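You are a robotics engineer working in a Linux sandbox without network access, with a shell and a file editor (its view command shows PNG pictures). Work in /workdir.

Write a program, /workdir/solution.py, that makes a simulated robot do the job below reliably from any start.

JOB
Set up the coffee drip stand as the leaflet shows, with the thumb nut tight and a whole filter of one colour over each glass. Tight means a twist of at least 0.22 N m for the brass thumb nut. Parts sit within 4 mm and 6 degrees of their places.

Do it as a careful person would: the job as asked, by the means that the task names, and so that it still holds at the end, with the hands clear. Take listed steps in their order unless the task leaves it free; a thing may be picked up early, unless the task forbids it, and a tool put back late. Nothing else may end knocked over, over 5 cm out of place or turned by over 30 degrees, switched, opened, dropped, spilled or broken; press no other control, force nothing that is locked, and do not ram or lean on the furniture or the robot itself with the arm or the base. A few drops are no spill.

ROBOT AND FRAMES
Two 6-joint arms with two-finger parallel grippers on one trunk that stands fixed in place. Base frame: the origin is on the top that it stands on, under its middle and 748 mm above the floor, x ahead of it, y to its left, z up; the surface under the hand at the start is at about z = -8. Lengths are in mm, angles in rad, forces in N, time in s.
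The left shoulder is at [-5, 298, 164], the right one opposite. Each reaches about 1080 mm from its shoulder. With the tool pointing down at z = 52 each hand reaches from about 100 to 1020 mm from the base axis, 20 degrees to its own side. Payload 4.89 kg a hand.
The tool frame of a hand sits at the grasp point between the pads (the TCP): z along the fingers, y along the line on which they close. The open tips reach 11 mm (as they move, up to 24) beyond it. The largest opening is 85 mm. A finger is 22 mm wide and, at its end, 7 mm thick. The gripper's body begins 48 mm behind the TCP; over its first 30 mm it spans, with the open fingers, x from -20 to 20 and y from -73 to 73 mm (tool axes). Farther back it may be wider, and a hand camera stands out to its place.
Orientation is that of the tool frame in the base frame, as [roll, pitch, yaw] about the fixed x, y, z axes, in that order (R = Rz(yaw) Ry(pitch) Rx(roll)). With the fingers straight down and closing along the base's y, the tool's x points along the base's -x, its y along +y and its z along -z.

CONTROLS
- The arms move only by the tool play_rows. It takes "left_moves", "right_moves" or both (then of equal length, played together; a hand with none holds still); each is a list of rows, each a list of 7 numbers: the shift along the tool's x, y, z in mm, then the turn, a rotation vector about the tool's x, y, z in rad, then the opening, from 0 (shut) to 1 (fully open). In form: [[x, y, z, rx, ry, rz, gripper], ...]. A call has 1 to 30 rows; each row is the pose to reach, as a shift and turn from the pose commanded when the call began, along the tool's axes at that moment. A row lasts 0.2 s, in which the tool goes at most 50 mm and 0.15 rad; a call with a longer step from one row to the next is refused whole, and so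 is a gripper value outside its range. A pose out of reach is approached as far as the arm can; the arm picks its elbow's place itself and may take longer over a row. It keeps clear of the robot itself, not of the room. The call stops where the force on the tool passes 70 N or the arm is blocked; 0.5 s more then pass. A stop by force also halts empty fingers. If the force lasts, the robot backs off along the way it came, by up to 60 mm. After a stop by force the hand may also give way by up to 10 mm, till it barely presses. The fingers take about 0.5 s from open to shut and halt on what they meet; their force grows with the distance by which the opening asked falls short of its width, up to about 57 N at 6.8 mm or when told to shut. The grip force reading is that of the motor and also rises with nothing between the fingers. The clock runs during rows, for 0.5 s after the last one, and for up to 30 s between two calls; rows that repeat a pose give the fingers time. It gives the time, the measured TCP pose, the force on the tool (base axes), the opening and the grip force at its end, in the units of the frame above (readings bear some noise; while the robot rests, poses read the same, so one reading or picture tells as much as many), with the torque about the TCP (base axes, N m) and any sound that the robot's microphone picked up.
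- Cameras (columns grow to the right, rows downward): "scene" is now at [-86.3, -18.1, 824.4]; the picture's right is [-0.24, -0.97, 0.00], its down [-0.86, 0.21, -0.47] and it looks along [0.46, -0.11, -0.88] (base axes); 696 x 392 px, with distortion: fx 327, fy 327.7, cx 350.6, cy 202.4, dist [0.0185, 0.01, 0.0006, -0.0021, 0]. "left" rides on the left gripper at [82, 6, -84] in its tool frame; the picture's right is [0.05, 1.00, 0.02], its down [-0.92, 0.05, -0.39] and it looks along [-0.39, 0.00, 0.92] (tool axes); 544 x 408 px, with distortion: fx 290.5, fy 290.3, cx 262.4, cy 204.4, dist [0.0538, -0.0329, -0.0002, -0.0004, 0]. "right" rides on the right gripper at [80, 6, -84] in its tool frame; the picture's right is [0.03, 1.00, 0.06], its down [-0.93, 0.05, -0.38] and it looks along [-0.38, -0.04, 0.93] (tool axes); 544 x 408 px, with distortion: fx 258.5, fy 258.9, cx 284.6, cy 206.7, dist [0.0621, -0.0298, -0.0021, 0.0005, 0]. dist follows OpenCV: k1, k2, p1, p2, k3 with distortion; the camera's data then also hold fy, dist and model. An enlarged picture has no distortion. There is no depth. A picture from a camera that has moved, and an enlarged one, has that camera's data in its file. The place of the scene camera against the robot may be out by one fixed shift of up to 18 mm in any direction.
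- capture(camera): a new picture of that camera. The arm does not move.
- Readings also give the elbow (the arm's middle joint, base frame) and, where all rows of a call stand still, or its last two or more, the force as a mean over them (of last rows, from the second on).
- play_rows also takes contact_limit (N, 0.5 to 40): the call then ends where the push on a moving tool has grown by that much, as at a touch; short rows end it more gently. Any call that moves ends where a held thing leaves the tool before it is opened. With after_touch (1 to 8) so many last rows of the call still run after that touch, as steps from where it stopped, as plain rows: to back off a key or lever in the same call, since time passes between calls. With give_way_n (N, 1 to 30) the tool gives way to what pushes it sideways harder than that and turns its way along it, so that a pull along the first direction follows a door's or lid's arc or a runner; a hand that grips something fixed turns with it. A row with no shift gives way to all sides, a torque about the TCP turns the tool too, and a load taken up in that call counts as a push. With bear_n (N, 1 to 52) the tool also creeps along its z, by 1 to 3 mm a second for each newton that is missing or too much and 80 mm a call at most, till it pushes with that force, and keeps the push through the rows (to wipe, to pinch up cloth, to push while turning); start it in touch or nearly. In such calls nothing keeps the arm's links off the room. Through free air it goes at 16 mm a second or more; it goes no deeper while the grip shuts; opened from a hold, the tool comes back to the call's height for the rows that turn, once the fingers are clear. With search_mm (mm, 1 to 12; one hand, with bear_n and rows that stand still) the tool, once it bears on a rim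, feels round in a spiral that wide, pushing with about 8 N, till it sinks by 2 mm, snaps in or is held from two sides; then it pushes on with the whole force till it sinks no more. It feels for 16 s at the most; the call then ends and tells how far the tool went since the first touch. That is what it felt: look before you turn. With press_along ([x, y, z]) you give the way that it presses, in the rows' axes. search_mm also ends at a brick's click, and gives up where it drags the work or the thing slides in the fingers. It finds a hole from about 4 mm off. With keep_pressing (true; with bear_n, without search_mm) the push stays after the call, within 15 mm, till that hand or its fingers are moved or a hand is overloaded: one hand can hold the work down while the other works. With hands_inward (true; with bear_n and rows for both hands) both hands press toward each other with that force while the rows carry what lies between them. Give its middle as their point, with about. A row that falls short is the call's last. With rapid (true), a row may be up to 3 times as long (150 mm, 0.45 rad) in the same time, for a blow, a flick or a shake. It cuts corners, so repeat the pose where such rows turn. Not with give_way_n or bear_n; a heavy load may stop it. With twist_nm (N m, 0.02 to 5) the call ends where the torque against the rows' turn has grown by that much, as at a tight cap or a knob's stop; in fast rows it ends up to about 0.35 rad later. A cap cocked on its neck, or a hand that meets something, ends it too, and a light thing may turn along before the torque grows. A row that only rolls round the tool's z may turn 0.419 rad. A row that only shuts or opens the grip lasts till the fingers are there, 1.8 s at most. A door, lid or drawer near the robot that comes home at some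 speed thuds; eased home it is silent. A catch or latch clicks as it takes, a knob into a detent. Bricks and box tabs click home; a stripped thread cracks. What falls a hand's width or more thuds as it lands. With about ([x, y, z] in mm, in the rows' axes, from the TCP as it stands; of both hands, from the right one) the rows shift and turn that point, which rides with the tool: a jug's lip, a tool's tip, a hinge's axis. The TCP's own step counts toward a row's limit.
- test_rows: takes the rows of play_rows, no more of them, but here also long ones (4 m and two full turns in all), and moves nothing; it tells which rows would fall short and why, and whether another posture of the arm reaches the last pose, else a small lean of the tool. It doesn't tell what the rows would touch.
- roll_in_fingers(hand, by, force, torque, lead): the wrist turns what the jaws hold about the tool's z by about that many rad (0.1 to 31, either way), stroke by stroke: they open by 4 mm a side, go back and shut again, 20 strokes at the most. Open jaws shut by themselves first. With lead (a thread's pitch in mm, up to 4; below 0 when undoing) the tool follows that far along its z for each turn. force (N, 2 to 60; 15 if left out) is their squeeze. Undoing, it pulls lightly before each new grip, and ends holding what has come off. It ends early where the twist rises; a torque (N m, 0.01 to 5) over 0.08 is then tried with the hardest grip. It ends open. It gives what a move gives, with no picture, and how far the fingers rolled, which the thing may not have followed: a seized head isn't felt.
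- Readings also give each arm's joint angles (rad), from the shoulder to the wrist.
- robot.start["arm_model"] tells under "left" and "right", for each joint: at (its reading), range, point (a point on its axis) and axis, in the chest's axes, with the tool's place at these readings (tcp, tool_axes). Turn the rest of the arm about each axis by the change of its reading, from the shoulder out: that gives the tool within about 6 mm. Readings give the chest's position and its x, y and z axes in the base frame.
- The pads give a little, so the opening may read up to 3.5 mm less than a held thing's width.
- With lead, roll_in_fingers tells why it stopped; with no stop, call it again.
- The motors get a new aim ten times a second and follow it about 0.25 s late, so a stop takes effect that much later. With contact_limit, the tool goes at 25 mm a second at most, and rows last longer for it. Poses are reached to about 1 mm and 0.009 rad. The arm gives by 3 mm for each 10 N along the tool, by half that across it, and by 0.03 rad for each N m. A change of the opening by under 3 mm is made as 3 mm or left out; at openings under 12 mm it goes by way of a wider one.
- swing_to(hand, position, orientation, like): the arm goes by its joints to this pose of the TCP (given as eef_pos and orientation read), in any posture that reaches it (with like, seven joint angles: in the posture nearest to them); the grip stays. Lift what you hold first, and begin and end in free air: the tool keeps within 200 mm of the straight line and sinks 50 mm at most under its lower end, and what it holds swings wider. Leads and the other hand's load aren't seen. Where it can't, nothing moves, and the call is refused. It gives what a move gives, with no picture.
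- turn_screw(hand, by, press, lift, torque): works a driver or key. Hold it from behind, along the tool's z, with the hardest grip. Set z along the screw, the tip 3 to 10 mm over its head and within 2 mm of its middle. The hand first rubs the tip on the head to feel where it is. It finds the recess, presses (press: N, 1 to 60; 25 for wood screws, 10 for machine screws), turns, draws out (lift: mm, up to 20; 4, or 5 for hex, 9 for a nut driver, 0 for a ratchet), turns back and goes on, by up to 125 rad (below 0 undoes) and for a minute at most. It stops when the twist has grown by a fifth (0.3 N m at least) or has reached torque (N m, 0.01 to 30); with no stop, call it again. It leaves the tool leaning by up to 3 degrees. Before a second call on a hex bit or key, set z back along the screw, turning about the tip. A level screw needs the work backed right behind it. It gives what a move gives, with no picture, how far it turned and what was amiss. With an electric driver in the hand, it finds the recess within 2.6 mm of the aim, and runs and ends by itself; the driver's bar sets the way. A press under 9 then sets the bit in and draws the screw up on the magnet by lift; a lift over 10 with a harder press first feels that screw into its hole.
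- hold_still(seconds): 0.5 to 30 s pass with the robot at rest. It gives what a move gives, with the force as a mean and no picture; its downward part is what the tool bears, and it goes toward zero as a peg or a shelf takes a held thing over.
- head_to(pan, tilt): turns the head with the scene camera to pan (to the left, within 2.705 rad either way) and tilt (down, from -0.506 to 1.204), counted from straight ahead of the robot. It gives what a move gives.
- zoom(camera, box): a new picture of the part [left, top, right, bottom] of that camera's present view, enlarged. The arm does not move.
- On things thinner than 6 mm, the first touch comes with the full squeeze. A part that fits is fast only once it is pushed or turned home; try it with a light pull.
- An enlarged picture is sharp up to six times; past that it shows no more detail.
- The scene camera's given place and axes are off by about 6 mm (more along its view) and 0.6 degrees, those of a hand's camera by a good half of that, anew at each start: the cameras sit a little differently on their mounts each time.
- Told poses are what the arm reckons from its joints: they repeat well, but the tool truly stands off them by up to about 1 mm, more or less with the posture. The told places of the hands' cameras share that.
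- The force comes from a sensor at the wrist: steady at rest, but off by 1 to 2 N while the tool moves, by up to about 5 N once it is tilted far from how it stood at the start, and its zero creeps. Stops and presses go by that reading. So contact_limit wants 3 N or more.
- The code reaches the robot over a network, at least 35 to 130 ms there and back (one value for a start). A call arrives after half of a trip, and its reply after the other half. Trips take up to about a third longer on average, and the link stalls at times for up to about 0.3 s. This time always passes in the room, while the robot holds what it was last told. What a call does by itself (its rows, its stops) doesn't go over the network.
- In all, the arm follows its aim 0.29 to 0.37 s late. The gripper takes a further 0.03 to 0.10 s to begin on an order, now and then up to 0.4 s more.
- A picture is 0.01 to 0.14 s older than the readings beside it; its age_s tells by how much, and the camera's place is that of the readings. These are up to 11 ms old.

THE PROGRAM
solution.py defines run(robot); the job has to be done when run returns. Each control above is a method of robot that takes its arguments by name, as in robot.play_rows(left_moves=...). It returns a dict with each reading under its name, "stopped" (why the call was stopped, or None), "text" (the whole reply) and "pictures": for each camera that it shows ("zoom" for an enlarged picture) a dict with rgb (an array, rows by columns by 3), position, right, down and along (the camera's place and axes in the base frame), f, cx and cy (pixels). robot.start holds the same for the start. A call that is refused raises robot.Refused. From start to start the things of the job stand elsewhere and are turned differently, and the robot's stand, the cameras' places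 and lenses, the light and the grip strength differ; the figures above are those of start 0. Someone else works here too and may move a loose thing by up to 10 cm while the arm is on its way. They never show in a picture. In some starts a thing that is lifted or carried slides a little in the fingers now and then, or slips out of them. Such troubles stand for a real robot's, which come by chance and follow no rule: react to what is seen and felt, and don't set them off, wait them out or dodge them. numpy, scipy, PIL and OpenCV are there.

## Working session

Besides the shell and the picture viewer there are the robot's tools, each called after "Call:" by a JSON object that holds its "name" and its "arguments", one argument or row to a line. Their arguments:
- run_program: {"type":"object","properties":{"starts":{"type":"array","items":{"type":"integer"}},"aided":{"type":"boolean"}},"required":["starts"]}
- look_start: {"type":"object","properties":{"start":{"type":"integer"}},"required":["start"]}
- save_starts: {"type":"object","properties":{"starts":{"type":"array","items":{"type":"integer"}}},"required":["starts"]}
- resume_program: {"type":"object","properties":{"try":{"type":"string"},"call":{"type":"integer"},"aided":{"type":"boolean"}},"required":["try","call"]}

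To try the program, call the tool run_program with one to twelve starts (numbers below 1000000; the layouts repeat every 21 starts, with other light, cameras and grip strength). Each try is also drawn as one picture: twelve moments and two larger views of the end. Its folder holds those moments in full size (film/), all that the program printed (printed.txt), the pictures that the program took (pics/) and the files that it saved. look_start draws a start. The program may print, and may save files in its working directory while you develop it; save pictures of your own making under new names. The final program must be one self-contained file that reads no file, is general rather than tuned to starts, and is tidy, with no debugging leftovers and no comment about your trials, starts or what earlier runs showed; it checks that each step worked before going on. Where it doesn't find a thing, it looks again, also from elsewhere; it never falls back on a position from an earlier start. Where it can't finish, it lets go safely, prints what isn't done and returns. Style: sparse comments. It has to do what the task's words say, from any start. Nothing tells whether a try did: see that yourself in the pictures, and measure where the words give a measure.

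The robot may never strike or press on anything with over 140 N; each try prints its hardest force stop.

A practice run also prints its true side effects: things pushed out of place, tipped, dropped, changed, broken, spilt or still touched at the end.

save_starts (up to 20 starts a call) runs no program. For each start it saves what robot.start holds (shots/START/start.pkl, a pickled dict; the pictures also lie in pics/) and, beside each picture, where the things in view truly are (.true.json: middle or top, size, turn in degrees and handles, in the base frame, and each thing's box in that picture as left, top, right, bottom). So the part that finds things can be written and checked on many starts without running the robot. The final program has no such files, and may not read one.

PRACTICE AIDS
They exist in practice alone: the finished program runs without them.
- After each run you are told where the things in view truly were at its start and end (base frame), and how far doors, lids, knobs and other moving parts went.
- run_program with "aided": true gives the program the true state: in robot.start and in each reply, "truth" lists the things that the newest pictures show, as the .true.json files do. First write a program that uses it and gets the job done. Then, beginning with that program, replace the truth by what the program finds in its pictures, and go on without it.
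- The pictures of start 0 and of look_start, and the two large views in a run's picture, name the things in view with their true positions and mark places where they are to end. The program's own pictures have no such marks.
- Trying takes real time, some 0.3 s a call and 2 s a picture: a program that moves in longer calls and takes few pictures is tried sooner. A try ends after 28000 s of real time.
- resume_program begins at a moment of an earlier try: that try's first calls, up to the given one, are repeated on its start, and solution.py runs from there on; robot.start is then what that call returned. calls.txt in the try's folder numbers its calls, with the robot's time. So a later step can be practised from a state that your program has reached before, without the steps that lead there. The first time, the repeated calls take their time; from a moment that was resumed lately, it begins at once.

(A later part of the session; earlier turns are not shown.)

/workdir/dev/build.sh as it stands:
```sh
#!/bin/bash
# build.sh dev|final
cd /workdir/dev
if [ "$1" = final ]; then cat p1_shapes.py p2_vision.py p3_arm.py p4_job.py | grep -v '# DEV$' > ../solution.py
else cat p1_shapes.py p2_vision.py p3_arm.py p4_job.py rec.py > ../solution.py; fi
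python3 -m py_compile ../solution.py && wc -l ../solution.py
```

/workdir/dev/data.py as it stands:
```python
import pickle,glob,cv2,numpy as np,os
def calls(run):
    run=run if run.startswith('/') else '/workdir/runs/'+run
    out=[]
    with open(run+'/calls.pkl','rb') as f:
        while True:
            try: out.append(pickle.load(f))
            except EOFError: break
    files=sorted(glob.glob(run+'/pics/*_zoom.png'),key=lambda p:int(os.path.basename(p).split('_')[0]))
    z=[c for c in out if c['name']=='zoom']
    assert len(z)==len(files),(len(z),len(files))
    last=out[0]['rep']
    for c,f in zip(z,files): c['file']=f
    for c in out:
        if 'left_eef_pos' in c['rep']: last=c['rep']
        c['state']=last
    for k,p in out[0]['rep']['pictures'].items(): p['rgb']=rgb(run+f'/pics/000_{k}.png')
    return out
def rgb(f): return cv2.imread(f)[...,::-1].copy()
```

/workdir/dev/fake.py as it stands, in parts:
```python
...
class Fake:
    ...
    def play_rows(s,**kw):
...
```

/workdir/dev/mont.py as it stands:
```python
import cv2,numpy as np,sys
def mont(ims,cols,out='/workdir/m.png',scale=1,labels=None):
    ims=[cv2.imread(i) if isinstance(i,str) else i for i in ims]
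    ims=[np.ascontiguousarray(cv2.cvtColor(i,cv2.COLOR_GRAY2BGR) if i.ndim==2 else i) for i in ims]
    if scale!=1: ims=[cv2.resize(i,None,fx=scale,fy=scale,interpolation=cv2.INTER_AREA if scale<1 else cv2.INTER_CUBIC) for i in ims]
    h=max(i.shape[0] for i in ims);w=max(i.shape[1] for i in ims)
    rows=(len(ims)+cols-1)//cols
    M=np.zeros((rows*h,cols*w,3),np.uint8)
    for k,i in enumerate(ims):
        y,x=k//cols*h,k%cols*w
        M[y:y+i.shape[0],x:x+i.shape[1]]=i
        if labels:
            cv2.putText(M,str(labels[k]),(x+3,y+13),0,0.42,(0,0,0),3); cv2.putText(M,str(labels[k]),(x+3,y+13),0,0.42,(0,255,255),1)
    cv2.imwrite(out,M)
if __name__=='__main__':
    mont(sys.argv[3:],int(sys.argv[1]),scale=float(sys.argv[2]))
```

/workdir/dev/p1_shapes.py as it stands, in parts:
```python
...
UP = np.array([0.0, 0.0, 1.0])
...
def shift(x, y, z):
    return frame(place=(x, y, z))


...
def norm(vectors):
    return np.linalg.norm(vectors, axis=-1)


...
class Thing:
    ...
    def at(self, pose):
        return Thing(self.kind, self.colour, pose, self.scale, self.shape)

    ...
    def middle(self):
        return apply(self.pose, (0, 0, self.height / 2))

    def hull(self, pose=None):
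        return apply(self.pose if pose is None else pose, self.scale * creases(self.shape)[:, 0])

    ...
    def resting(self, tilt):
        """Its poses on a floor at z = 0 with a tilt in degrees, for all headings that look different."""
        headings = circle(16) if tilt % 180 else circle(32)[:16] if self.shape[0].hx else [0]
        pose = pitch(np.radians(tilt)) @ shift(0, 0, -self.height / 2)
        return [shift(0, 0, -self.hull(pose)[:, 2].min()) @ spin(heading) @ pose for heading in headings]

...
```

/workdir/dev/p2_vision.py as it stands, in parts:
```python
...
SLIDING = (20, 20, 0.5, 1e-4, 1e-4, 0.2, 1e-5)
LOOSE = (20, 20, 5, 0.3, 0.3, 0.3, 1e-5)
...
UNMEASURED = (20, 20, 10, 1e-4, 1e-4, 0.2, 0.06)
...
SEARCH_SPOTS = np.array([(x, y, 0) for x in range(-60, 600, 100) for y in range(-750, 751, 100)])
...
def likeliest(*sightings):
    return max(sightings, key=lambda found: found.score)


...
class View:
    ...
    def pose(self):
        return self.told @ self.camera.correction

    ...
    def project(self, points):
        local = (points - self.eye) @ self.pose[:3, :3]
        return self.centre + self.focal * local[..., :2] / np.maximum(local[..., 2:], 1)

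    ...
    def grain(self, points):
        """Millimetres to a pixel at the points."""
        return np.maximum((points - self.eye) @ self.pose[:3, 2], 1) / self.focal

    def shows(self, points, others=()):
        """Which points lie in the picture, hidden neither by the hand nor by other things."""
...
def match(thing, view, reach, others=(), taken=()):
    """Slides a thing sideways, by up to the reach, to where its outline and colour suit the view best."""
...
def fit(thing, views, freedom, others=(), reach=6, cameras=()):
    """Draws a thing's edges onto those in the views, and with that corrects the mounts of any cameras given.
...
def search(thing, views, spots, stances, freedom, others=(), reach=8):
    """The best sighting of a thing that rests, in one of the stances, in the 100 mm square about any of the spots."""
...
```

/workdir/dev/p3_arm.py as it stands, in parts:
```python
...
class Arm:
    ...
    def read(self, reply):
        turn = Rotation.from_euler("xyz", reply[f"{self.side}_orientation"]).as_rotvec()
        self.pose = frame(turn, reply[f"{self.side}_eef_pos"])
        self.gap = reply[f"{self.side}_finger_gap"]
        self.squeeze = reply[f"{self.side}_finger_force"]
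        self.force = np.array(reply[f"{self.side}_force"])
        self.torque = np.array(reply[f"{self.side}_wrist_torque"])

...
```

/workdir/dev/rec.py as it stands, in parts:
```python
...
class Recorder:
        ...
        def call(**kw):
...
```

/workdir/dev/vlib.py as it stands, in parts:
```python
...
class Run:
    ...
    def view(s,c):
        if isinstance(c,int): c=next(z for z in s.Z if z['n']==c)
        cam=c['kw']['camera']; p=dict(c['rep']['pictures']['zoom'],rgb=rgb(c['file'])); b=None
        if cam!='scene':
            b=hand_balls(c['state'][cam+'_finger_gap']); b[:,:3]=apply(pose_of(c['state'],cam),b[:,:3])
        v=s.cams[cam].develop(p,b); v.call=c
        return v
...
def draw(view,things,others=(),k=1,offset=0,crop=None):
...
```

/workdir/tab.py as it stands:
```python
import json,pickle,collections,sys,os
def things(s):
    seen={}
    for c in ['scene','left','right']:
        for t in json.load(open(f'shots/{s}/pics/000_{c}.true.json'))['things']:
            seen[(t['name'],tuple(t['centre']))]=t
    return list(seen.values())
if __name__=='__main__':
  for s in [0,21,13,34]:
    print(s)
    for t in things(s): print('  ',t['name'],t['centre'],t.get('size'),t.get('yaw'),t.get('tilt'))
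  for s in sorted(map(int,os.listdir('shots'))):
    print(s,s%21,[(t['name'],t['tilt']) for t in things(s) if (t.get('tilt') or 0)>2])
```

```bash
cd /workdir; for r in 014_start7 015_start15 015_start19 015_start20; do echo $r; grep -B1 'twist_tight' runs/$r/log.txt | cut -c1-230 | sed 's/real=[0-9]* play_rows//; s/\[brass nut\]//'; done; ls runs/015_start3; grep -il "nut" runs/015_start3/*.txt; for r in runs/011* runs/012*; do echo $r; grep "'bear_n': 15" $r/log.txt | sed 's/.*} //' | cut -c1-150; done
```

```text
014_start7
219 t=421.6  send<roll<tighten<install  {'left_moves': 15, 'bear_n': 4, 'twist_nm': 0.15} [378.9, 233.1, 146.4] gap 28.0 sq 16.5 F[1.3, -0.7, -0.5] T[0.12, 0.05, 0.06] {'stopped': 'stopped in row 13 (l
220 t=422.8  send<open_to<twist_tight<tighten  {'left_moves': 1} [378.8, 233.3, 146.5] gap 27.6 sq 64.3 F[-1.8, -0.7, 1.5] T[0.16, -0.27, 0.13] 
221 t=425.1  send<twist_tight<tighten<install  {'left_moves': 8, 'bear_n': 15} [378.9, 233.3, 146.4] gap 27.6 sq 65.3 F[-0.7, 0.2, 10.9] T[0.04, 0.32, 0.5] 
015_start15
170 t=332.7  send<roll<tighten<install  {'left_moves': 15, 'bear_n': 4, 'twist_nm': 0.15} [389.6, 141.3, 163.0] gap 29.4 sq 22.1 F[0.8, -0.6, 1.1] T[0.2, -0.02, -0.12] {'stopped': 'stopped in row 9 (le
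171 t=333.8  send<open_to<twist_tight<tighten  {'left_moves': 1} [389.1, 141.4, 163.1] gap 29.4 sq 69.8 F[1.6, 0.6, 1.7] T[0.36, 0.66, 0.07] 
172 t=336.1  send<twist_tight<tighten<install  {'left_moves': 8, 'bear_n': 15} [388.9, 141.4, 162.9] gap 29.4 sq 69.8 F[-4.1, 2.5, 12.5] T[-0.75, -0.26, -0.16] 
173 t=338.5  send<twist_tight<tighten<install  {'left_moves': 8, 'bear_n': 15} [389.1, 141.1, 162.7] gap 29.4 sq 69.7 F[-3.2, 3.7, 15.2] T[-0.75, 0.43, 0.38] 
015_start19
177 t=345.3  send<roll<tighten<install  {'left_moves': 15, 'bear_n': 4, 'twist_nm': 0.15} [470.6, -189.2, 147.8] gap 27.6 sq 22.4 F[0.6, 0.9, 0.3] T[-0.07, 0.14, -0.11] {'stopped': 'stopped in row 8 (l
178 t=346.3  send<open_to<twist_tight<tighten  {'left_moves': 1} [470.6, -189.2, 147.9] gap 27.6 sq 69.0 F[1.4, -0.4, 0.1] T[-0.02, -0.04, -0.09] 
179 t=348.6  send<twist_tight<tighten<install  {'left_moves': 8, 'bear_n': 15} [470.7, -189.1, 147.7] gap 27.6 sq 69.0 F[-2.3, 3.7, 16.3] T[0.01, 0.15, 0.53] 
015_start20
234 t=420.9  send<roll<tighten<install  {'left_moves': 15, 'bear_n': 4, 'twist_nm': 0.15} [381.0, 203.3, 159.5] gap 30.0 sq 42.6 F[-0.4, 0.0, -0.2] T[0.08, -0.09, 0.05] {'stopped': 'stopped in row 9 (l
235 t=421.9  send<open_to<twist_tight<tighten  {'left_moves': 1} [381.1, 203.4, 159.5] gap 29.7 sq 77.5 F[-0.9, 0.7, 0.9] T[-0.41, -0.03, 0.23] 
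236 t=424.2  send<twist_tight<tighten<install  {'left_moves': 8, 'bear_n': 15} [381.1, 203.4, 159.3] gap 29.7 sq 77.2 F[-4.2, 1.4, 13.8] T[-0.45, 0.27, 0.8] 
calls.pkl
calls.txt
film
film.png
log.txt
out.txt
pics
printed.txt
solution.py
runs/015_start3/log.txt
runs/015_start3/out.txt
runs/011_start12
[404.2, 135.7, 136.5] gap 27.6 sq 48.4 F[-1.8, 2.3, 15.8] T[0.12, -0.24, 0.44] 
[404.0, 135.7, 136.4] gap 27.6 sq 48.7 F[-1.2, 2.1, 16.7] T[0.11, 0.26, 0.64] 
runs/011_start17
runs/011_start6
[433.1, -146.4, 140.8] gap 28.4 sq 72.2 F[-2.1, -1.4, 15.3] T[0.15, 0.17, 0.09] 
[433.0, -146.4, 140.8] gap 28.4 sq 71.5 F[-2.4, -0.1, 15.1] T[-0.1, 0.16, 0.11] 
[433.1, -146.8, 140.6] gap 28.4 sq 73.5 F[-3.5, -2.5, 15.0] T[-0.04, 0.12, 1.67] 
runs/011_start7
[383.2, 234.1, 144.3] gap 27.6 sq 70.7 F[-3.8, 1.4, 16.2] T[0.03, 0.19, 0.02] 
[383.2, 234.1, 144.3] gap 27.6 sq 70.9 F[-4.0, 1.6, 16.0] T[0.03, 0.12, 0.05] 
[383.2, 234.1, 144.2] gap 27.6 sq 70.8 F[-1.9, 1.0, 10.7] T[0.03, -0.17, 0.17] 
[383.4, 234.2, 143.9] gap 27.6 sq 70.6 F[-6.4, 1.5, 17.9] T[-0.04, -0.11, 0.45] 
[383.4, 234.1, 143.7] gap 27.6 sq 70.9 F[-3.4, 0.7, 14.4] T[-0.07, -0.06, 0.65] 
runs/012_start13
[391.5, 225.2, 157.1] gap 28.4 sq 63.0 F[-4.0, 0.7, 13.7] T[-0.07, 0.09, 0.74] 
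runs/012_start15
runs/012_start16
[459.1, -136.6, 146.2] gap 25.6 sq 52.3 F[-4.5, 4.0, 16.2] T[0.0, 0.07, 0.45] 
runs/012_start18
[368.8, 242.9, 152.6] gap 28.7 sq 44.1 F[-5.6, 1.3, 19.1] T[-0.11, 0.58, 0.12] 
[368.9, 243.0, 152.4] gap 28.7 sq 43.5 F[-0.1, 1.1, 10.4] T[-0.15, 0.5, 0.67] 
runs/012_start19
[467.1, -162.7, 153.4] gap 0.0 sq 58.5 F[-2.4, -0.4, 14.1] T[-0.08, 0.17, 0.08] 
[467.1, -162.6, 153.5] gap 0.0 sq 58.5 F[-2.3, -0.1, 14.6] T[0.0, 0.18, 0.08] 
[467.1, -162.5, 153.5] gap 0.0 sq 58.4 F[-2.2, -0.1, 16.7] T[0.0, 0.27, 0.08] 
[467.1, -162.4, 153.5] gap 0.0 sq 58.3 F[-2.3, 3.0, 15.4] T[-0.04, 0.22, 0.08] 
[467.3, -162.5, 153.4] gap 0.0 sq 58.5 F[-2.1, -0.2, 14.8] T[-0.06, 0.21, 0.08] 
runs/012_start2
[403.9, 67.7, 155.1] gap 28.1 sq 94.3 F[-3.3, 2.5, 14.2] T[0.05, 0.13, 0.01] 
[403.8, 67.7, 155.0] gap 28.1 sq 94.7 F[-3.7, 3.2, 16.7] T[0.02, 0.17, 0.03] 
[403.7, 67.6, 155.0] gap 28.1 sq 94.7 F[-6.6, 3.0, 14.7] T[-0.01, 0.16, 0.02] 
[403.6, 67.6, 155.0] gap 28.1 sq 94.7 F[-7.3, 3.2, 14.7] T[-0.02, 0.04, 0.03] 
[403.5, 67.9, 155.0] gap 28.1 sq 93.9 F[-7.0, 2.5, 15.4] T[0.07, 0.11, 0.05] 
runs/012_start5
[382.8, 133.0, 156.7] gap 28.0 sq 55.5 F[-3.1, 1.0, 13.5] T[0.09, 0.06, 0.31] 
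[383.0, 133.0, 156.6] gap 28.4 sq 56.0 F[-3.4, -0.1, 13.0] T[0.3, -0.03, 0.52] 
runs/012_start8
[382.1, -223.0, 144.1] gap 26.3 sq 75.5 F[-1.7, 4.0, 13.8] T[-0.23, -0.23, 0.59] 
```

```bash
cd /workdir/dev; python3 -c "
from data import *
C=calls('015_start3')
for n in (237,239): print(C[n]['rep']['text']); print([k for k in C[n]['rep']])
for n in range(236,242): print(C[n]['rep'].get('left_orientation'))
"; sed -n 236,240p ../runs/015_start3/calls.txt | cut -c1-150
cat > /workdir/solution.py <<'E'
import numpy as np
def run(robot):
    def go(rows,g,**k):
        r=robot.play_rows(left_moves=[[0,0,0,0,0,a,g/85] for a in rows],**k); return r
    def show(tag,r): print(tag,r['t'],r['left_orientation'][2],'sq',r['left_finger_force'],r['left_force'],r['left_wrist_torque'],(r['stopped'] or '')[:50])
    show('s',robot.start)
    for g,n in ((25.7,6),(22,4),(0,3)):
        for i in range(n):
            show(f'g{g}',go([0,0,.02,.04,.04,.04],g,bear_n=12,keep_pressing=True))
            print('    ',[robot.hold_still(seconds=.5)['left_wrist_torque'] for _ in range(4)])
E
```

```text
t: 413.4
left_eef_pos: [383.9, 178.4, 152.3]
left_orientation: [3.138, -0.003, 0.895]
left_force: [0.4, 0.3, 0.7]
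left_wrist_torque: [-0.09, 0.04, -0.22]
left_finger_gap: 28.8
left_finger_force: 21.2
left_joint angles: [0.304, -0.147, 0.0, 2.225, 2.084, 1.573, -1.943]
left_elbow: [-1.1, 431.9, 584.1]
right_eef_pos: [223.8, -913.5, 340.2]
right_orientation: [3.138, -0.002, 2.192]
right_force: [0.6, 0.3, 0.3]
right_wrist_torque: [-0.05, 0.07, -0.02]
right_finger_gap: 85.2
right_finger_force: 0.1
right_joint angles: [-1.511, 0.026, 0.0, 1.56, 1.583, 1.569, -0.562]
right_elbow: [68.0, -430.8, 589.0]
left joints allow a turn about the tool's z of: [1.047, -4.887]
chest position: [-0.0, 0.0, 164.0]
chest axes: [[1.0, 0.0, 0.0], [0.0, 1.0, 0.0], [0.0, 0.0, 1.0]]
head pan, tilt: [0.002, 1.15]
stopped in row 15 (left hand): the torque grew by the amount asked; the commanded pose is now the measured one
['stopped', 'text', 't', 'left_eef_pos', 'left_orientation', 'left_force', 'left_wrist_torque', 'left_finger_gap', 'left_finger_force', 'left_joint angles', 'left_elbow', 'right_eef_pos', 'right_orientation', 'right_force', 'right_wrist_torque', 'right_finger_gap', 'right_finger_force', 'right_joint angles', 'right_elbow', "left joints allow a turn about the tool's z of", 'chest position', 'chest axes', 'head pan, tilt', 'stopped in row 15 (left hand)', 'pictures']
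t: 416.7
left_eef_pos: [384.0, 178.3, 152.1]
left_orientation: [3.14, -0.003, 0.782]
left_force: [-7.4, 1.2, 18.4]
left_mean force: [-3.3, 1.29, 14.04]
left_wrist_torque: [0.78, 0.38, 0.34]
left_finger_gap: 28.8
left_finger_force: 77.1
left_joint angles: [0.304, -0.145, 0.0, 2.225, 2.084, 1.573, -2.056]
left_elbow: [-1.0, 432.1, 585.0]
right_eef_pos: [223.8, -913.5, 340.2]
right_orientation: [3.138, -0.002, 2.192]
right_force: [0.3, 0.0, 1.3]
right_mean force: [0.58, 0.31, 0.67]
right_wrist_torque: [0.01, 0.04, -0.02]
right_finger_gap: 85.2
right_finger_force: 0.0
right_joint angles: [-1.511, 0.026, 0.0, 1.56, 1.583, 1.569, -0.562]
right_elbow: [68.0, -430.8, 589.0]
left joints allow a turn about the tool's z of: [0.873, -5.061]
chest position: [-0.0, 0.0, 164.0]
chest axes: [[1.0, 0.0, 0.0002], [0.0, 1.0, 0.0001], [-0.0002, -0.0001, 1.0]]
head pan, tilt: [0.002, 1.15]
['stopped', 'text', 't', 'left_eef_pos', 'left_orientation', 'left_force', 'left_mean force', 'left_wrist_torque', 'left_finger_gap', 'left_finger_force', 'left_joint angles', 'left_elbow', 'right_eef_pos', 'right_orientation', 'right_force', 'right_mean force', 'right_wrist_torque', 'right_finger_gap', 'right_finger_force', 'right_joint angles', 'right_elbow', "left joints allow a turn about the tool's z of", 'chest position', 'chest axes', 'head pan, tilt', 'pictures']
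[3.14, 0.0, -0.751]
[3.138, -0.003, 0.895]
[3.138, -0.003, 0.897]
[3.14, -0.003, 0.782]
[3.138, -0.006, 0.669]
[3.138, -0.005, 0.552]
236 409.7 s play_rows
237 413.4 s play_rows
238 414.4 s play_rows
239 416.7 s play_rows
240 418.9 s play_rows
```

Call:
{"name": "resume_program", "arguments": {
  "try": "015_start3",
  "call": 237
}}

```text
start 3: the program ran to its end; ended at 493 s after 65 calls; force stops 0; side effects: phs nut is still touched; picture: runs/017_start3/film.png
truly, at the start (base frame, mm): phin stand base middle [386.0, 178.0, 63.0], turned -92.0 degrees; filter bridge middle [260.0, 182.0, -2.0], turned -99.0 degrees; red phin saucer middle [282.0, -15.0, 6.0], turned -71.0 degrees; red phin chamber middle [298.0, 624.0, 22.0], turned -127.0 degrees; red phin press middle [375.0, 460.0, 10.0], turned -133.0 degrees; red phin lid middle [288.0, 549.0, 11.0], turned -64.0 degrees; tasting glass middle [392.0, 610.0, 35.0], turned -3.0 degrees; green phin saucer middle [287.0, 403.0, 6.0], turned 151.0 degrees; green phin chamber middle [190.0, -237.0, 26.0], turned -24.0 degrees; green phin press middle [303.0, -96.0, 10.0], turned 117.0 degrees; green phin lid middle [240.0, -120.0, 10.0], turned -106.0 degrees; tasting glass middle [278.0, -225.0, 35.0], turned -20.0 degrees; brass thumb nut middle [385.0, 673.0, 4.0], turned -166.0 degrees; slate parts tray middle [337.0, 531.0, -2.0], turned -94.0 degrees; drip stand leaflet middle [634.0, 117.0, 125.0], turned -78.0 degrees; navy parts tray middle [259.0, -147.0, -2.0], turned -98.0 degrees
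truly, at the end (base frame, mm): phin stand base middle [384.0, 179.0, 63.0], turned -92.0 degrees; filter bridge middle [385.0, 179.0, 115.0], turned -92.0 degrees; red phin saucer middle [282.0, -15.0, 6.0], turned -71.0 degrees; red phin chamber middle [298.0, 624.0, 22.0], turned -127.0 degrees; red phin press middle [375.0, 460.0, 10.0], turned -133.0 degrees; red phin lid middle [288.0, 549.0, 11.0], turned -64.0 degrees; tasting glass middle [387.0, 259.0, 49.0], turned -50.0 degrees; green phin saucer middle [287.0, 403.0, 6.0], turned 151.0 degrees; green phin chamber middle [190.0, -237.0, 26.0], turned -24.0 degrees; green phin press middle [303.0, -96.0, 10.0], turned 117.0 degrees; green phin lid middle [240.0, -120.0, 10.0], turned -106.0 degrees; tasting glass middle [381.0, 97.0, 49.0], turned 24.0 degrees; brass thumb nut middle [384.0, 179.0, 130.0], turned -88.0 degrees; drip stand leaflet middle [634.0, 117.0, 125.0], turned -78.0 degrees; navy parts tray middle [259.0, -147.0, -2.0], turned -98.0 degrees; slate parts tray middle [337.0, 531.0, -2.0], turned -94.0 degrees
s 413.4 0.895 sq 22.0 [0.4, 0.3, 0.7] [-0.09, 0.04, -0.22] stopped in row 15 (left hand): the torque grew by 
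g25.7 415.2 0.866 sq 21.6 [-3.6, 1.7, 14.0] [-0.11, 0.11, 0.29] 
     [[-0.38, 0.04, 0.12], [-0.34, 0.05, 0.05], [-0.32, 0.03, 0.06], [-0.29, 0.19, -0.02]]
g25.7 421.4 0.824 sq 22.5 [-2.2, 0.3, 13.1] [0.25, 0.28, 0.33] 
     [[0.31, 0.37, 0.12], [0.28, 0.33, 0.08], [-0.17, 0.02, 0.03], [-0.19, 0.02, 0.23]]
g25.7 427.5 0.785 sq 21.9 [-2.9, 1.5, 12.5] [-0.28, 0.16, 0.24] 
     [[-0.05, -0.01, 0.37], [0.12, 0.39, 0.08], [-0.22, 0.04, 0.09], [0.28, 0.15, 0.24]]
g25.7 433.6 0.749 sq 22.5 [-2.5, 0.9, 12.4] [-0.07, 0.19, 0.28] 
     [[-0.37, 0.09, 0.18], [0.31, 0.27, 0.24], [-0.38, 0.16, 0.12], [0.21, 0.4, 0.07]]
g25.7 439.7 0.712 sq 21.8 [-3.1, 0.8, 13.8] [0.07, 0.21, 0.56] 
     [[0.18, 0.17, 0.48], [0.0, 0.39, 0.18], [-0.01, 0.12, 0.4], [-0.12, 0.34, 0.03]]
g25.7 445.9 0.674 sq 21.8 [-2.8, 0.6, 10.7] [-0.08, 0.1, 0.67] 
     [[-0.39, 0.2, 0.33], [0.19, 0.1, 0.48], [-0.1, 0.02, 0.45], [-0.36, 0.06, 0.3]]
g22 452.2 0.63 sq 53.6 [-4.3, -0.2, 14.6] [0.58, 0.18, 0.68] 
     [[0.11, 0.13, 0.63], [0.61, 0.28, 0.43], [0.3, 0.03, 0.58], [0.73, 0.27, 0.36]]
g22 458.3 0.594 sq 53.9 [-4.0, -0.5, 14.2] [0.64, 0.35, 0.56] 
     [[-0.71, -0.05, 0.37], [0.15, 0.37, 0.06], [0.69, 0.25, 0.44], [-0.81, -0.03, 0.18]]
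g22 464.5 0.559 sq 53.7 [-2.0, 1.1, 7.5] [-0.65, 0.07, 0.21] 
     [[0.27, 0.38, 0.07], [-0.48, 0.23, 0.02], [-0.07, 0.0, 0.56], [0.78, 0.22, 0.44]]
g22 470.6 0.515 sq 54.2 [-3.6, 2.6, 12.0] [-0.75, 0.2, 0.45] 
     [[0.55, 0.14, 0.79], [0.52, 0.17, 0.37], [-0.21, 0.12, 0.51], [-0.79, 0.14, 0.1]]
g0 476.7 0.476 sq 79.7 [-4.9, 3.1, 14.0] [-0.7, 0.15, 0.67] 
     [[-1.21, -0.01, 0.42], [0.24, 0.44, -0.07], [0.95, 0.02, 0.97], [-0.44, -0.03, 0.78]]
g0 482.9 0.44 sq 79.5 [-3.2, -2.2, 10.9] [1.13, 0.31, 0.52] 
     [[-1.14, -0.04, 0.48], [-1.17, 0.08, 0.34], [-1.06, 0.15, 0.19], [0.61, 0.33, -0.01]]
g0 489.0 0.402 sq 77.9 [-4.0, 0.3, 10.4] [0.3, -0.12, 1.21] 
     [[-0.64, 0.13, 0.84], [1.08, -0.05, 0.81], [-0.17, 0.32, -0.01], [-0.99, 0.02, 0.63]]
```

```bash
cd /workdir; dev/build.sh dev; cd dev; cat > t_c.py <<'E'
from vlib import *
R=Run('015_start13')
Z=[c for c in R.Z if 'survey' in c['stack']]
ims=[];lab=[]
for c in Z:
    v=R.view(c); p=np.array([[284,640,20.]])
    if v.shows(p)[0]:
        c0=v.project(p)[0]; r=190/v.grain(p[0]); z=260/r
        ims.append(cv2.warpAffine(v.rgb[...,::-1],np.float32([[z,0,260-c0[0]*z],[0,z,260-c0[1]*z]]),(520,520),flags=cv2.INTER_CUBIC)); lab.append(f"{c['n']} {c['kw']['camera']}")
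print(lab)
mont(ims[:6],3,labels=lab)
E
python3 t_c.py; head -24 ../runs/015_start13/out.txt
```

```text
1412 ../solution.py
['29 left', '31 left', '32 left', '34 scene', '36 scene', '134 left', '135 left', '137 left', '138 left', '141 scene', '143 scene']
  find_glasses_by_feet clear glass 0.73 [ 274.2 -200.9   36.8] tilt 0 
  find_glasses_by_feet clear glass 0.35 LOW [  78.  -621.7   38.4] tilt 0 
  prepare wooden base 0.67 [392.9 223.9  65.8] tilt 0 
leaflet 0.96 1.0 [531. 181.]
calibrated left 0.73 1.032 [392.2 225.8  -6.3]
calibrated right 0.7 1.032 [391.7 225.2  -6. ]
  find_parts wooden bridge 0.77 [224.5 262.1  -2.3] tilt 0 
  find_parts green saucer 0.75 [209.2 -12.    4.8] tilt 1 
  find_parts red saucer 0.65 [222.9 420.7  15.7] tilt 3 
  find_parts green lid 0.82 [ 114.5 -108.4    5.5] tilt 2 
  find_parts red lid 0.76 [184.3 562.7  20.2] tilt 1 
  find_parts green chamber 0.67 [ 215.8 -202.2   22. ] tilt 1 
  find_parts red chamber 0.53 [188.  637.2  27.2] tilt 3 
  find_parts green press 0.84 [308.6 -56.6  11.5] tilt 1 
  find_parts red press 0.74 [463.3 542.9   3.8] tilt 119 
  find_parts brass nut 0.58 [231.  671.4   9.8] tilt 10 
  find_parts clear glass 0.71 [ 285.4 -217.6   34.8] tilt 0 d [ 11.3 -16.8  -2.8]
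  find_parts clear glass 0.58 [ 401.4 -561.2   26.1] tilt 87 
62 t=101 clear glass #0
  inspect clear glass 0.78 [ 284.8 -217.2   34.9] tilt 0 d [-0.6  0.4  0.1]
  pick clear glass 0.81 [ 284.9 -216.7   35.3] tilt 0 d [0.1 0.5 0.4]
  pick? clear glass 0.86 [ 285.2 -216.    36. ] tilt 1 d [0.4 0.7 0.7]
  grip right lean 0.00 gap -0.8 sq 26.1 F [ 0.  -0.7  0.9] pinned 0
  place? clear glass 0.88 [428.7 325.4 148.6] tilt 1 d [-0.9  0.2 -0.3]
```

View /workdir/m.png

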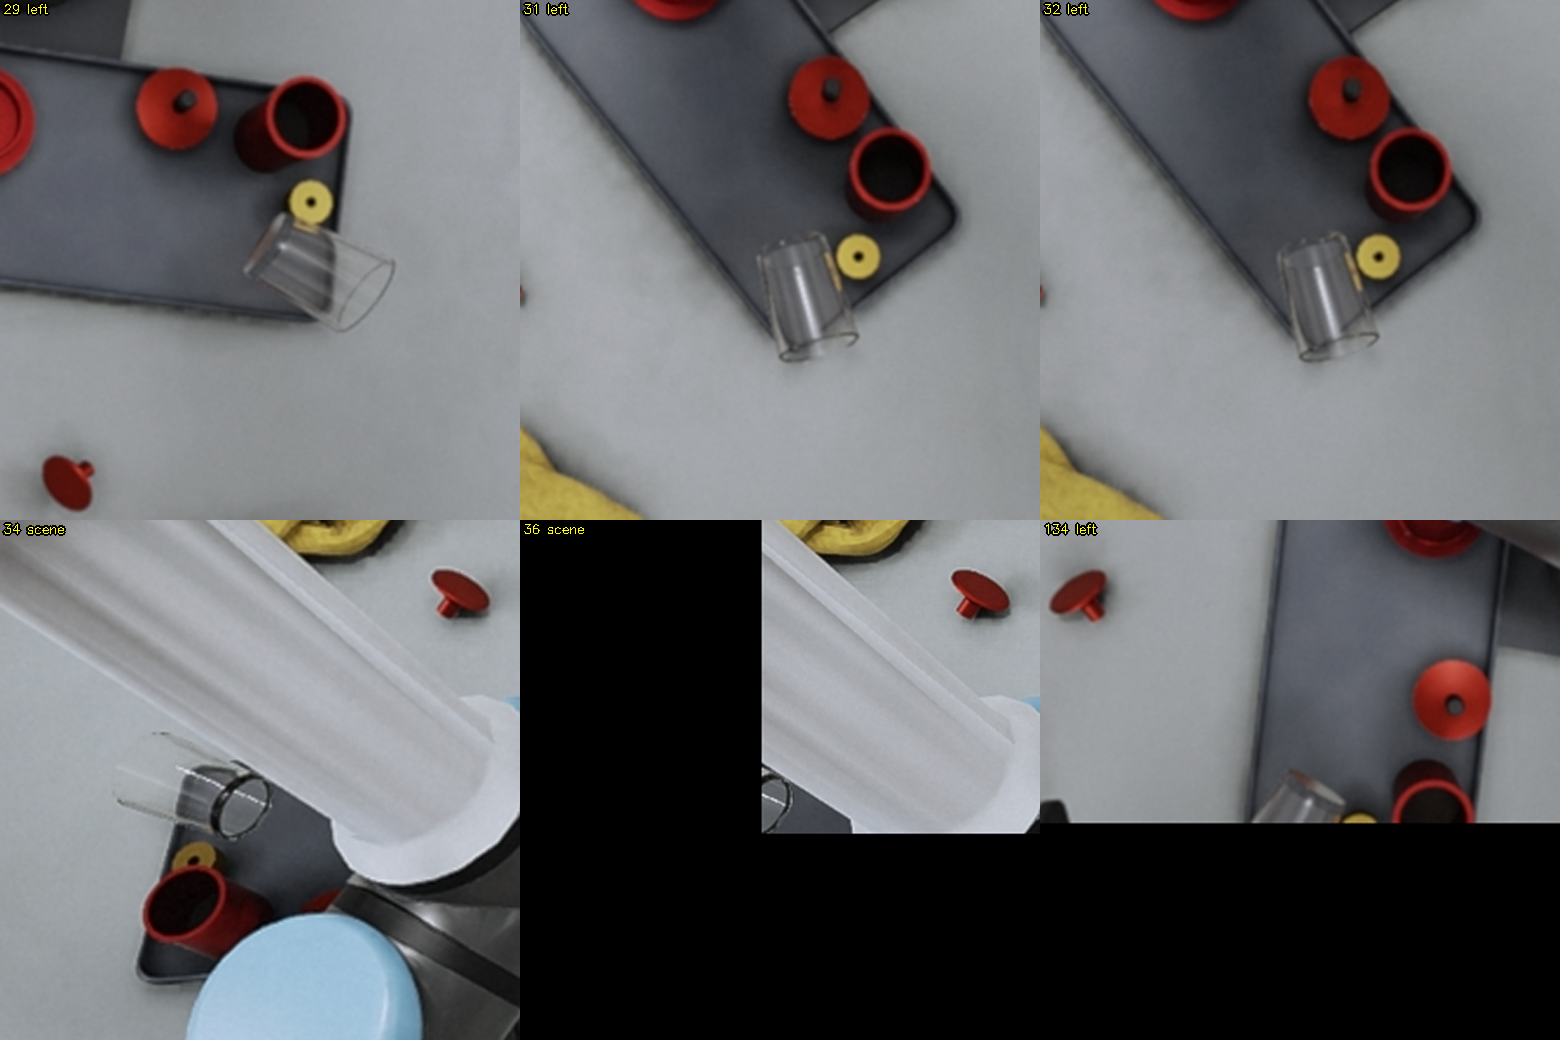

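```bash
cd /workdir/dev; cat >> vlib.py <<'E'
def recal(R):
    """calibrates an unaided run's cameras from its recorded views"""
    import re
    if hasattr(R,'base'): return
    out=open(f'/workdir/runs/{R.name}/out.txt').read()
    first=list(__import__('itertools').takewhile(lambda c:'calibrate' not in c['stack'],R.Z))
    views=[R.view(c) for c in first if c['kw']['camera']!='scene']
    base=Thing('base','wooden'); m=re.search(r'calibrated \w+ \S+ (\S+) \[(.*)\]',out); p=np.array(m.group(2).split(),float)
    st=likeliest(*(search(base,[v],p[None]*(1,1,0),base.resting(0),UNMEASURED) for v in views)).thing; fr=UNMEASURED
    cal={}
    for side in ('left','right'):
        vs=[R.view(c) for c in R.Z if c['stack'][2:3]==['calibrate'] and c['kw']['camera']==side][:6]
        if vs:
            for reach in (20,6): sc,st=fit(st,vs,fr,(),reach,[R.cams[side]])
            fr=SLIDING
        cal[side]=R.cams[side].correction; cal[side+'w']=R.cams[side].table_colours
    R.scale=cal['scale']=st.scale; cal['base']=st.pose; R.base=st
    pickle.dump(cal,open(f'/workdir/dev/cal/{R.name}.pkl','wb'))
def first_survey(R):
    out=[]
    for c in R.Z:
        if 'survey' in c['stack']:
            if c['kw']['camera']=='scene': break
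            out.append(R.view(c))
    return out
E
cat > t_c.py <<'E'
from vlib import *
R=Run('015_start13'); recal(R); views=first_survey(R); print(R.scale,R.base.pose[:3,3])
g=Thing('glass','clear',None,R.scale); z=R.base.pose[2,3]+3
spots=SEARCH_SPOTS+z*UP; st=g.resting(86)
t=time.time(); M=[]
for v in views:
    for spot in spots[v.shows(spots)]:
        M+=[(match(g.at(shift(*spot)@p),v,72),v) for p in st]
print(len(M),time.time()-t)
M.sort(key=lambda m:-m[0].score)
for i,(m,v) in enumerate(M):
    near=norm(m.thing.middle[:2]-(284,673))<20
    if i<6 or (near and m.score>.33): 
        f=fit(m.thing,[w for w in views if w.shows(m.thing.hull()).mean()>.8],LOOSE,(),8)
        print(i,near,round(m.score,2),v.call['n'],m.thing.middle,m.thing.pose[:3,2],'fit',round(f.score,2),f.thing.middle,np.round(fit.last[2],2),sum(w.shows(m.thing.hull()).mean()>.8 for w in views))
ims=[draw(v,[m.thing],k=2,crop=400) for m,v in M[:3]]+[draw(v,[m.thing],k=2,crop=400) for m,v in M if norm(m.thing.middle[:2]-(284,673))<20][:3]
mont(ims,3)
E
python3 t_c.py
```

```text
1.0321125920944614 [391.66 225.19  -6.02]
9792 56.065165758132935
0 False 0.69 25 [226.02 392.98  24.43] [-1.    0.    0.07] fit 0.3 [226.42 395.5   23.78] [0.24 0.33 0.31 0.31 0.33] 7
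1 False 0.68 19 [ 307.56 -270.9    24.43] [1.   0.   0.07] fit 0.37 [ 307.85 -265.6    14.55] [0.36 0.35 0.51 0.51 0.26] 6
2 False 0.67 25 [223.2  391.31  24.43] [1.   0.   0.07] fit 0.26 [226.01 394.31  19.74] [0.33 0.23 0.23 0.28 0.25] 7
3 False 0.66 16 [ 398.43 -563.68   24.43] [1.   0.   0.07] fit 0.59 [ 401.37 -561.24   26.05] [0.49 0.64 0.64] 5
4 False 0.66 25 [-27.53  -2.22  24.43] [-0.   -1.    0.07] fit 0.26 [-14.01  -0.34  38.79] [0.28 0.28 0.44 0.44 0.43 0.35] 6
5 False 0.65 9 [ 122.25 -337.08   24.43] [1.   0.   0.07] fit 0.56 [ 121.62 -341.52   20.32] [0.8  0.32] 6
710 True 0.44 29 [283.25 678.98  24.43] [0.38 0.92 0.07] fit 0.47 [283.06 679.53  23.61] [0.49 0.47 0.47] 3
962 True 0.43 29 [286.15 675.75  24.43] [0.38 0.92 0.07] fit 0.47 [283.23 677.04  28.02] [0.53 0.45 0.44] 3
1119 True 0.42 29 [288.15 665.94  24.43] [1.   0.   0.07] fit 0.47 [282.33 663.21  23.79] [0.4  0.54 0.48] 3
1189 True 0.42 31 [281.34 676.6   24.43] [0.38 0.92 0.07] fit 0.5 [283.34 676.53  29.02] [0.53 0.49 0.49] 3
1297 True 0.42 32 [281.31 676.58  24.43] [0.38 0.92 0.07] fit 0.5 [283.34 676.53  29.02] [0.53 0.49 0.5 ] 3
1370 True 0.42 32 [284.42 665.67  24.43] [-0.   -1.    0.07] fit 0.31 [284.99 664.17  20.52] [0.19 0.38 0.36] 3
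1401 True 0.42 31 [284.86 664.6   24.43] [-0.   -1.    0.07] fit 0.3 [285.   665.84  19.51] [0.18 0.37 0.36] 3
1439 True 0.41 31 [285.43 678.3   24.43] [-0.38 -0.92  0.07] fit 0.39 [286.71 679.44  24.98] [0.32 0.43 0.43] 3
1470 True 0.41 31 [285.67 664.87  24.43] [-0.   -1.    0.07] fit 0.31 [284.96 663.97  20.91] [0.18 0.38 0.36] 3
1535 True 0.41 32 [283.7  665.41  24.43] [-0.   -1.    0.07] fit 0.31 [285.1  664.35  21.27] [0.18 0.39 0.36] 3
1917 True 0.4 31 [285.85 680.59  24.43] [-0.38 -0.92  0.07] fit 0.39 [286.73 679.65  25.  ] [0.32 0.43 0.44] 3
1974 True 0.4 32 [294.35 675.76  24.43] [-0.38 -0.92  0.07] fit 0.36 [289.97 677.58  22.6 ] [0.31 0.39 0.38] 3
2153 True 0.4 31 [266.23 668.42  24.43] [0.   1.   0.07] fit 0.31 [259.94 666.72  28.67] [0.13 0.42 0.39] 3
2239 True 0.39 32 [265.47 667.21  24.43] [0.   1.   0.07] fit 0.31 [263.19 667.01  27.7 ] [0.15 0.41 0.38] 3
2403 True 0.39 32 [284.6  681.38  24.43] [-0.38 -0.92  0.07] fit 0.43 [285.5 680.   26.2] [0.34 0.47 0.47] 3
2600 True 0.38 31 [281.36 677.54  24.43] [0.38 0.92 0.07] fit 0.47 [283.15 679.51  23.72] [0.49 0.46 0.47] 3
2751 True 0.38 32 [282.24 678.72  24.43] [0.38 0.92 0.07] fit 0.42 [282.56 678.61  25.65] [0.5  0.37 0.38] 3
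3290 True 0.37 29 [296.26 658.45  24.43] [-0.92  0.38  0.07] fit 0.28 [295.25 663.48  25.77] [0.25 0.27 0.31] 3
3482 True 0.37 29 [275.1  666.66  24.43] [ 0.92 -0.38  0.07] fit 0.35 [269.48 670.18  21.08] [0.25 0.4  0.41] 3
3955 True 0.36 29 [281.78 675.47  24.43] [0.38 0.92 0.07] fit 0.5 [282.53 677.01  24.53] [0.53 0.49 0.48] 3
3978 True 0.36 29 [293.95 667.06  24.43] [ 0.92 -0.38  0.07] fit 0.23 [294.95 661.56  30.5 ] [0.24 0.25 0.21] 3
4215 True 0.36 29 [279.45 663.71  24.43] [ 0.92 -0.38  0.07] fit 0.3 [282.68 663.77  24.89] [0.29 0.3  0.31] 3
4315 True 0.35 31 [272.01 676.84  24.43] [-0.38  0.92  0.07] fit 0.24 [273.37 679.14  25.35] [0.1  0.31 0.32] 3
4471 True 0.35 29 [287.86 659.19  24.43] [-0.   -1.    0.07] fit 0.31 [285.18 664.38  21.48] [0.17 0.39 0.36] 3
4545 True 0.35 29 [292.23 667.7   24.43] [-0.38 -0.92  0.07] fit 0.36 [290.19 677.56  22.64] [0.31 0.38 0.38] 3
4640 True 0.35 29 [292.22 668.26  24.43] [0.   1.   0.07] fit 0.32 [286.57 670.39  29.73] [0.22 0.39 0.38] 3
4710 True 0.35 32 [272.9  678.02  24.43] [-0.38  0.92  0.07] fit 0.24 [273.16 679.04  25.52] [0.1  0.31 0.31] 3
4714 True 0.35 32 [280.53 671.08  24.43] [ 0.38 -0.92  0.07] fit 0.19 [282.45 678.43  28.38] [0.17 0.22 0.19] 3
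4963 True 0.34 31 [297.87 668.09  24.43] [0.71 0.71 0.07] fit 0.23 [298.16 666.89  21.98] [0.21 0.23 0.23] 3
5040 True 0.34 31 [298.67 668.36  24.43] [-0.71 -0.71  0.07] fit 0.24 [301.93 670.05  31.13] [0.17 0.28 0.28] 3
5225 True 0.34 32 [296.21 669.98  24.43] [-0.71 -0.71  0.07] fit 0.24 [301.37 670.73  33.31] [0.2  0.27 0.28] 3
5258 True 0.34 32 [296.97 665.95  24.43] [0.71 0.71 0.07] fit 0.21 [299.45 666.76  26.2 ] [0.18 0.22 0.24] 3
5351 True 0.34 31 [277.68 674.76  24.43] [ 0.38 -0.92  0.07] fit 0.22 [280.33 677.85  27.37] [0.16 0.25 0.25] 3
5386 True 0.34 29 [285.53 659.46  24.43] [-0.38 -0.92  0.07] fit 0.27 [282.42 669.07  11.3 ] [0.26 0.39 0.38] 3
5577 True 0.34 32 [296.7  668.9   24.43] [0.71 0.71 0.07] fit 0.21 [299.35 667.17  26.85] [0.19 0.22 0.22] 3
5595 True 0.34 31 [292.86 655.67  24.43] [-0.71 -0.71  0.07] fit 0.18 [294.37 656.15  24.99] [0.17 0.17 0.18] 3
5687 True 0.33 31 [294.61 667.6   24.43] [0.71 0.71 0.07] fit 0.22 [300.34 666.48  26.6 ] [0.2  0.23 0.23] 3
5734 True 0.33 29 [301.81 673.17  24.43] [-0.92  0.38  0.07] fit 0.2 [297.44 672.89  16.64] [0.2  0.22 0.19] 3
5820 True 0.33 29 [302.37 665.76  24.43] [0.71 0.71 0.07] fit 0.24 [302.4  665.54  27.34] [0.23 0.24 0.24] 3
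5941 True 0.33 29 [278.9  690.3   24.43] [-0.71  0.71  0.07] fit 0.17 [273.26 693.37  27.66] [0.2  0.17 0.15] 3
```

View /workdir/m.png

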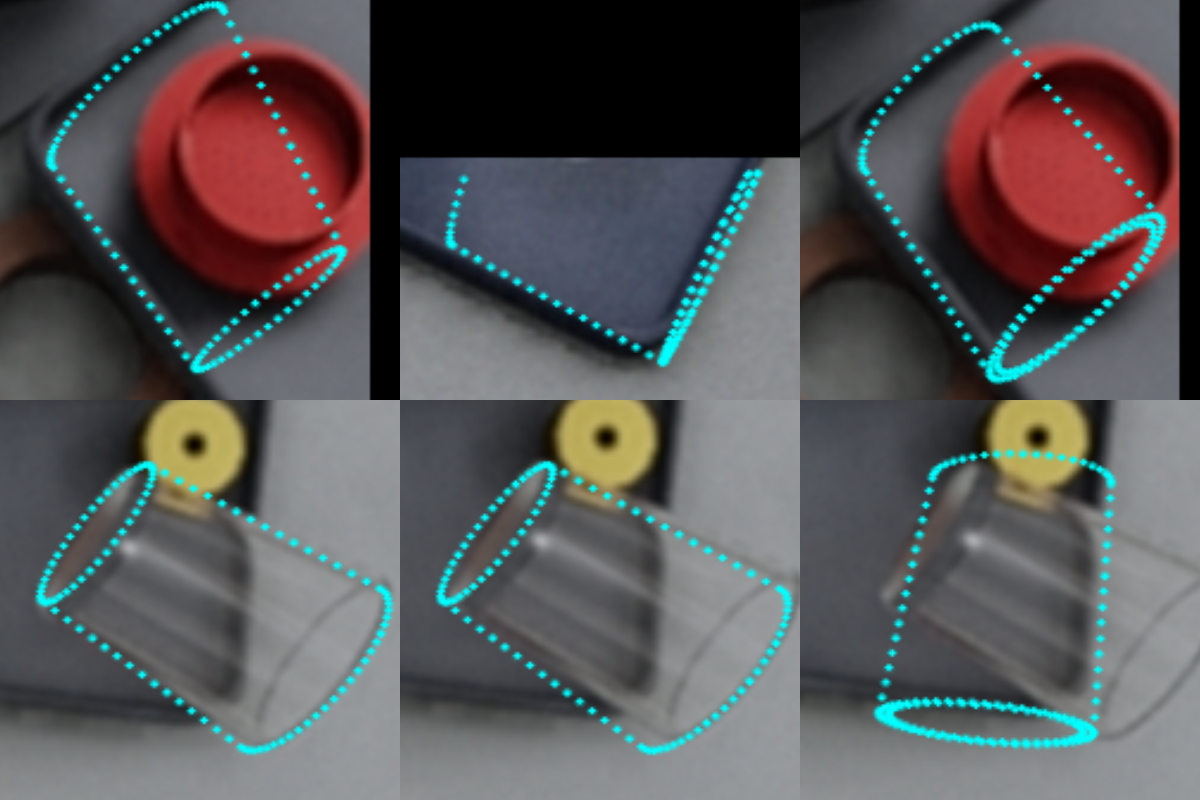

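Call:
{"name": "save_starts", "arguments": {
  "starts": [55,76,97,118,139,160,181,202,223,244,265,286,47,68,89,48,69,90,60,81]
}}

```text
shots/55: start.pkl, pics/000_scene.true.json, pics/000_right.true.json, pics/000_left.true.json
shots/76: start.pkl, pics/000_scene.true.json, pics/000_right.true.json, pics/000_left.true.json
shots/97: start.pkl, pics/000_scene.true.json, pics/000_right.true.json, pics/000_left.true.json
shots/118: start.pkl, pics/000_scene.true.json, pics/000_right.true.json, pics/000_left.true.json
start 139: the simulator could not run this start; take another
shots/160: start.pkl, pics/000_scene.true.json, pics/000_right.true.json, pics/000_left.true.json
shots/181: start.pkl, pics/000_scene.true.json, pics/000_right.true.json, pics/000_left.true.json
shots/202: start.pkl, pics/000_scene.true.json, pics/000_right.true.json, pics/000_left.true.json
shots/223: start.pkl, pics/000_scene.true.json, pics/000_right.true.json, pics/000_left.true.json
start 244: the simulator could not run this start; take another
shots/265: start.pkl, pics/000_scene.true.json, pics/000_right.true.json, pics/000_left.true.json
shots/286: start.pkl, pics/000_scene.true.json, pics/000_right.true.json, pics/000_left.true.json
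shots/47: start.pkl, pics/000_scene.true.json, pics/000_right.true.json, pics/000_left.true.json
shots/68: start.pkl, pics/000_scene.true.json, pics/000_right.true.json, pics/000_left.true.json
shots/89: start.pkl, pics/000_scene.true.json, pics/000_right.true.json, pics/000_left.true.json
shots/48: start.pkl, pics/000_scene.true.json, pics/000_right.true.json, pics/000_left.true.json
shots/69: start.pkl, pics/000_scene.true.json, pics/000_right.true.json, pics/000_left.true.json
shots/90: start.pkl, pics/000_scene.true.json, pics/000_right.true.json, pics/000_left.true.json
shots/60: start.pkl, pics/000_scene.true.json, pics/000_right.true.json, pics/000_left.true.json
shots/81: start.pkl, pics/000_scene.true.json, pics/000_right.true.json, pics/000_left.true.json
```

```bash
cd /workdir; python3 - <<'E'
from tab import *
for s in [55, 76, 97, 118, 139, 160, 181, 202, 223, 244, 265, 286, 47, 68, 89, 48, 69, 90, 60, 81]:
    T=things(s)
    print(s,s%21,sum('phin' in t['name'] or 'glass' in t['name'] or 'nut' in t['name'] or 'bridge' in t['name'] for t in T),[(t['name'],t['tilt'],t['centre']) for t in T if (t.get('tilt') or 0)>4])
E
```

```text
55 13 11 []
76 13 13 [('tasting glass', 66, [249.0, 642.0, 38.0])]
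97 13 12 []
118 13 12 [('red phin press', 123, [368.0, 514.0, 7.0])]Traceback (most recent call last):
  File "<stdin>", line 3, in <module>
  File "/workdir/tab.py", line 5, in things
    for t in json.load(open(f'shots/{s}/pics/000_{c}.true.json'))['things']:
                       ~~~~^^^^^^^^^^^^^^^^^^^^^^^^^^^^^^^^^^^^^
FileNotFoundError: [Errno 2] No such file or directory: 'shots/139/pics/000_scene.true.json'
```

```bash
cd /workdir; python3 - <<'E'
from tab import *
for s in [13,34,55, 76, 97, 118, 160, 181, 202, 223, 265, 286]:
    T=things(s)
    print(s,[(t['name'].split()[-1],t['tilt'],[int(x) for x in t['centre']]) for t in T if t['centre'][1]>300 and t.get('tilt') is not None])
for s in [47, 68, 89, 48, 69, 90, 60, 81]:
    print(s,s%21,[(t['name'],t['tilt'],t['centre']) for t in things(s) if (t.get('tilt') or 0)>4])
E
```

```text
13 [('glass', 81, [284, 673, 29]), ('chamber', 2, [188, 636, 26]), ('press', 123, [462, 539, 7]), ('nut', 2, [233, 670, 7])]
34 [('glass', 2, [281, 602, 40]), ('chamber', 2, [188, 635, 26]), ('press', 0, [511, 520, 8]), ('lid', 3, [183, 561, 18]), ('nut', 2, [233, 672, 7])]
55 [('glass', 2, [279, 606, 40]), ('saucer', 2, [226, 419, 18]), ('chamber', 2, [188, 636, 26]), ('nut', 2, [233, 672, 7])]
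76 [('glass', 66, [249, 642, 38]), ('saucer', 2, [225, 419, 18]), ('chamber', 2, [188, 636, 26]), ('press', 2, [192, 504, 19]), ('lid', 3, [183, 561, 18]), ('nut', 2, [232, 670, 7])]
97 [('glass', 2, [291, 622, 39]), ('chamber', 2, [188, 636, 26]), ('press', 0, [427, 518, 8]), ('lid', 3, [183, 561, 18]), ('nut', 2, [233, 669, 7]), ('tray', 2, [242, 532, 6])]
118 [('glass', 2, [278, 615, 40]), ('saucer', 2, [224, 419, 18]), ('chamber', 2, [188, 635, 26]), ('press', 123, [368, 514, 7]), ('nut', 2, [233, 672, 7])]
160 [('glass', 2, [281, 602, 40]), ('saucer', 2, [224, 419, 18]), ('chamber', 2, [188, 635, 26]), ('press', 124, [462, 474, 7]), ('nut', 2, [233, 672, 7])]
181 [('glass', 2, [276, 616, 40]), ('saucer', 2, [227, 419, 18]), ('chamber', 2, [188, 636, 26]), ('press', 123, [385, 505, 7]), ('lid', 3, [183, 561, 18]), ('nut', 2, [232, 669, 7]), ('tray', 2, [242, 532, 6])]
202 [('glass', 2, [281, 602, 40]), ('saucer', 2, [226, 419, 18]), ('chamber', 2, [188, 635, 26]), ('press', 0, [350, 501, 8]), ('lid', 3, [183, 561, 18]), ('nut', 2, [233, 670, 7])]
223 [('glass', 2, [281, 602, 40]), ('saucer', 2, [225, 419, 18]), ('chamber', 2, [188, 636, 26]), ('nut', 2, [233, 670, 7])]
265 [('glass', 2, [281, 602, 40]), ('saucer', 2, [224, 420, 18]), ('chamber', 2, [188, 636, 26]), ('nut', 2, [233, 670, 7])]
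286 [('glass', 2, [275, 621, 39]), ('saucer', 2, [225, 419, 18]), ('chamber', 2, [188, 636, 26]), ('press', 123, [374, 495, 7]), ('nut', 2, [233, 672, 7])]
47 5 [('tasting glass', 13, [325.0, -363.0, 41.0])]
68 5 [('tasting glass', 13, [326.0, -363.0, 41.0])]
89 5 [('tasting glass', 13, [326.0, -363.0, 41.0])]
48 6 [('green phin saucer', 14, [406.0, -412.0, 13.0])]
69 6 []
90 6 []
60 18 [('red phin saucer', 9, [234.0, 435.0, 11.0]), ('brass thumb nut', 10, [368.0, 705.0, 5.0])]
81 18 [('red phin saucer', 9, [234.0, 435.0, 11.0]), ('brass thumb nut', 10, [368.0, 705.0, 5.0])]
```

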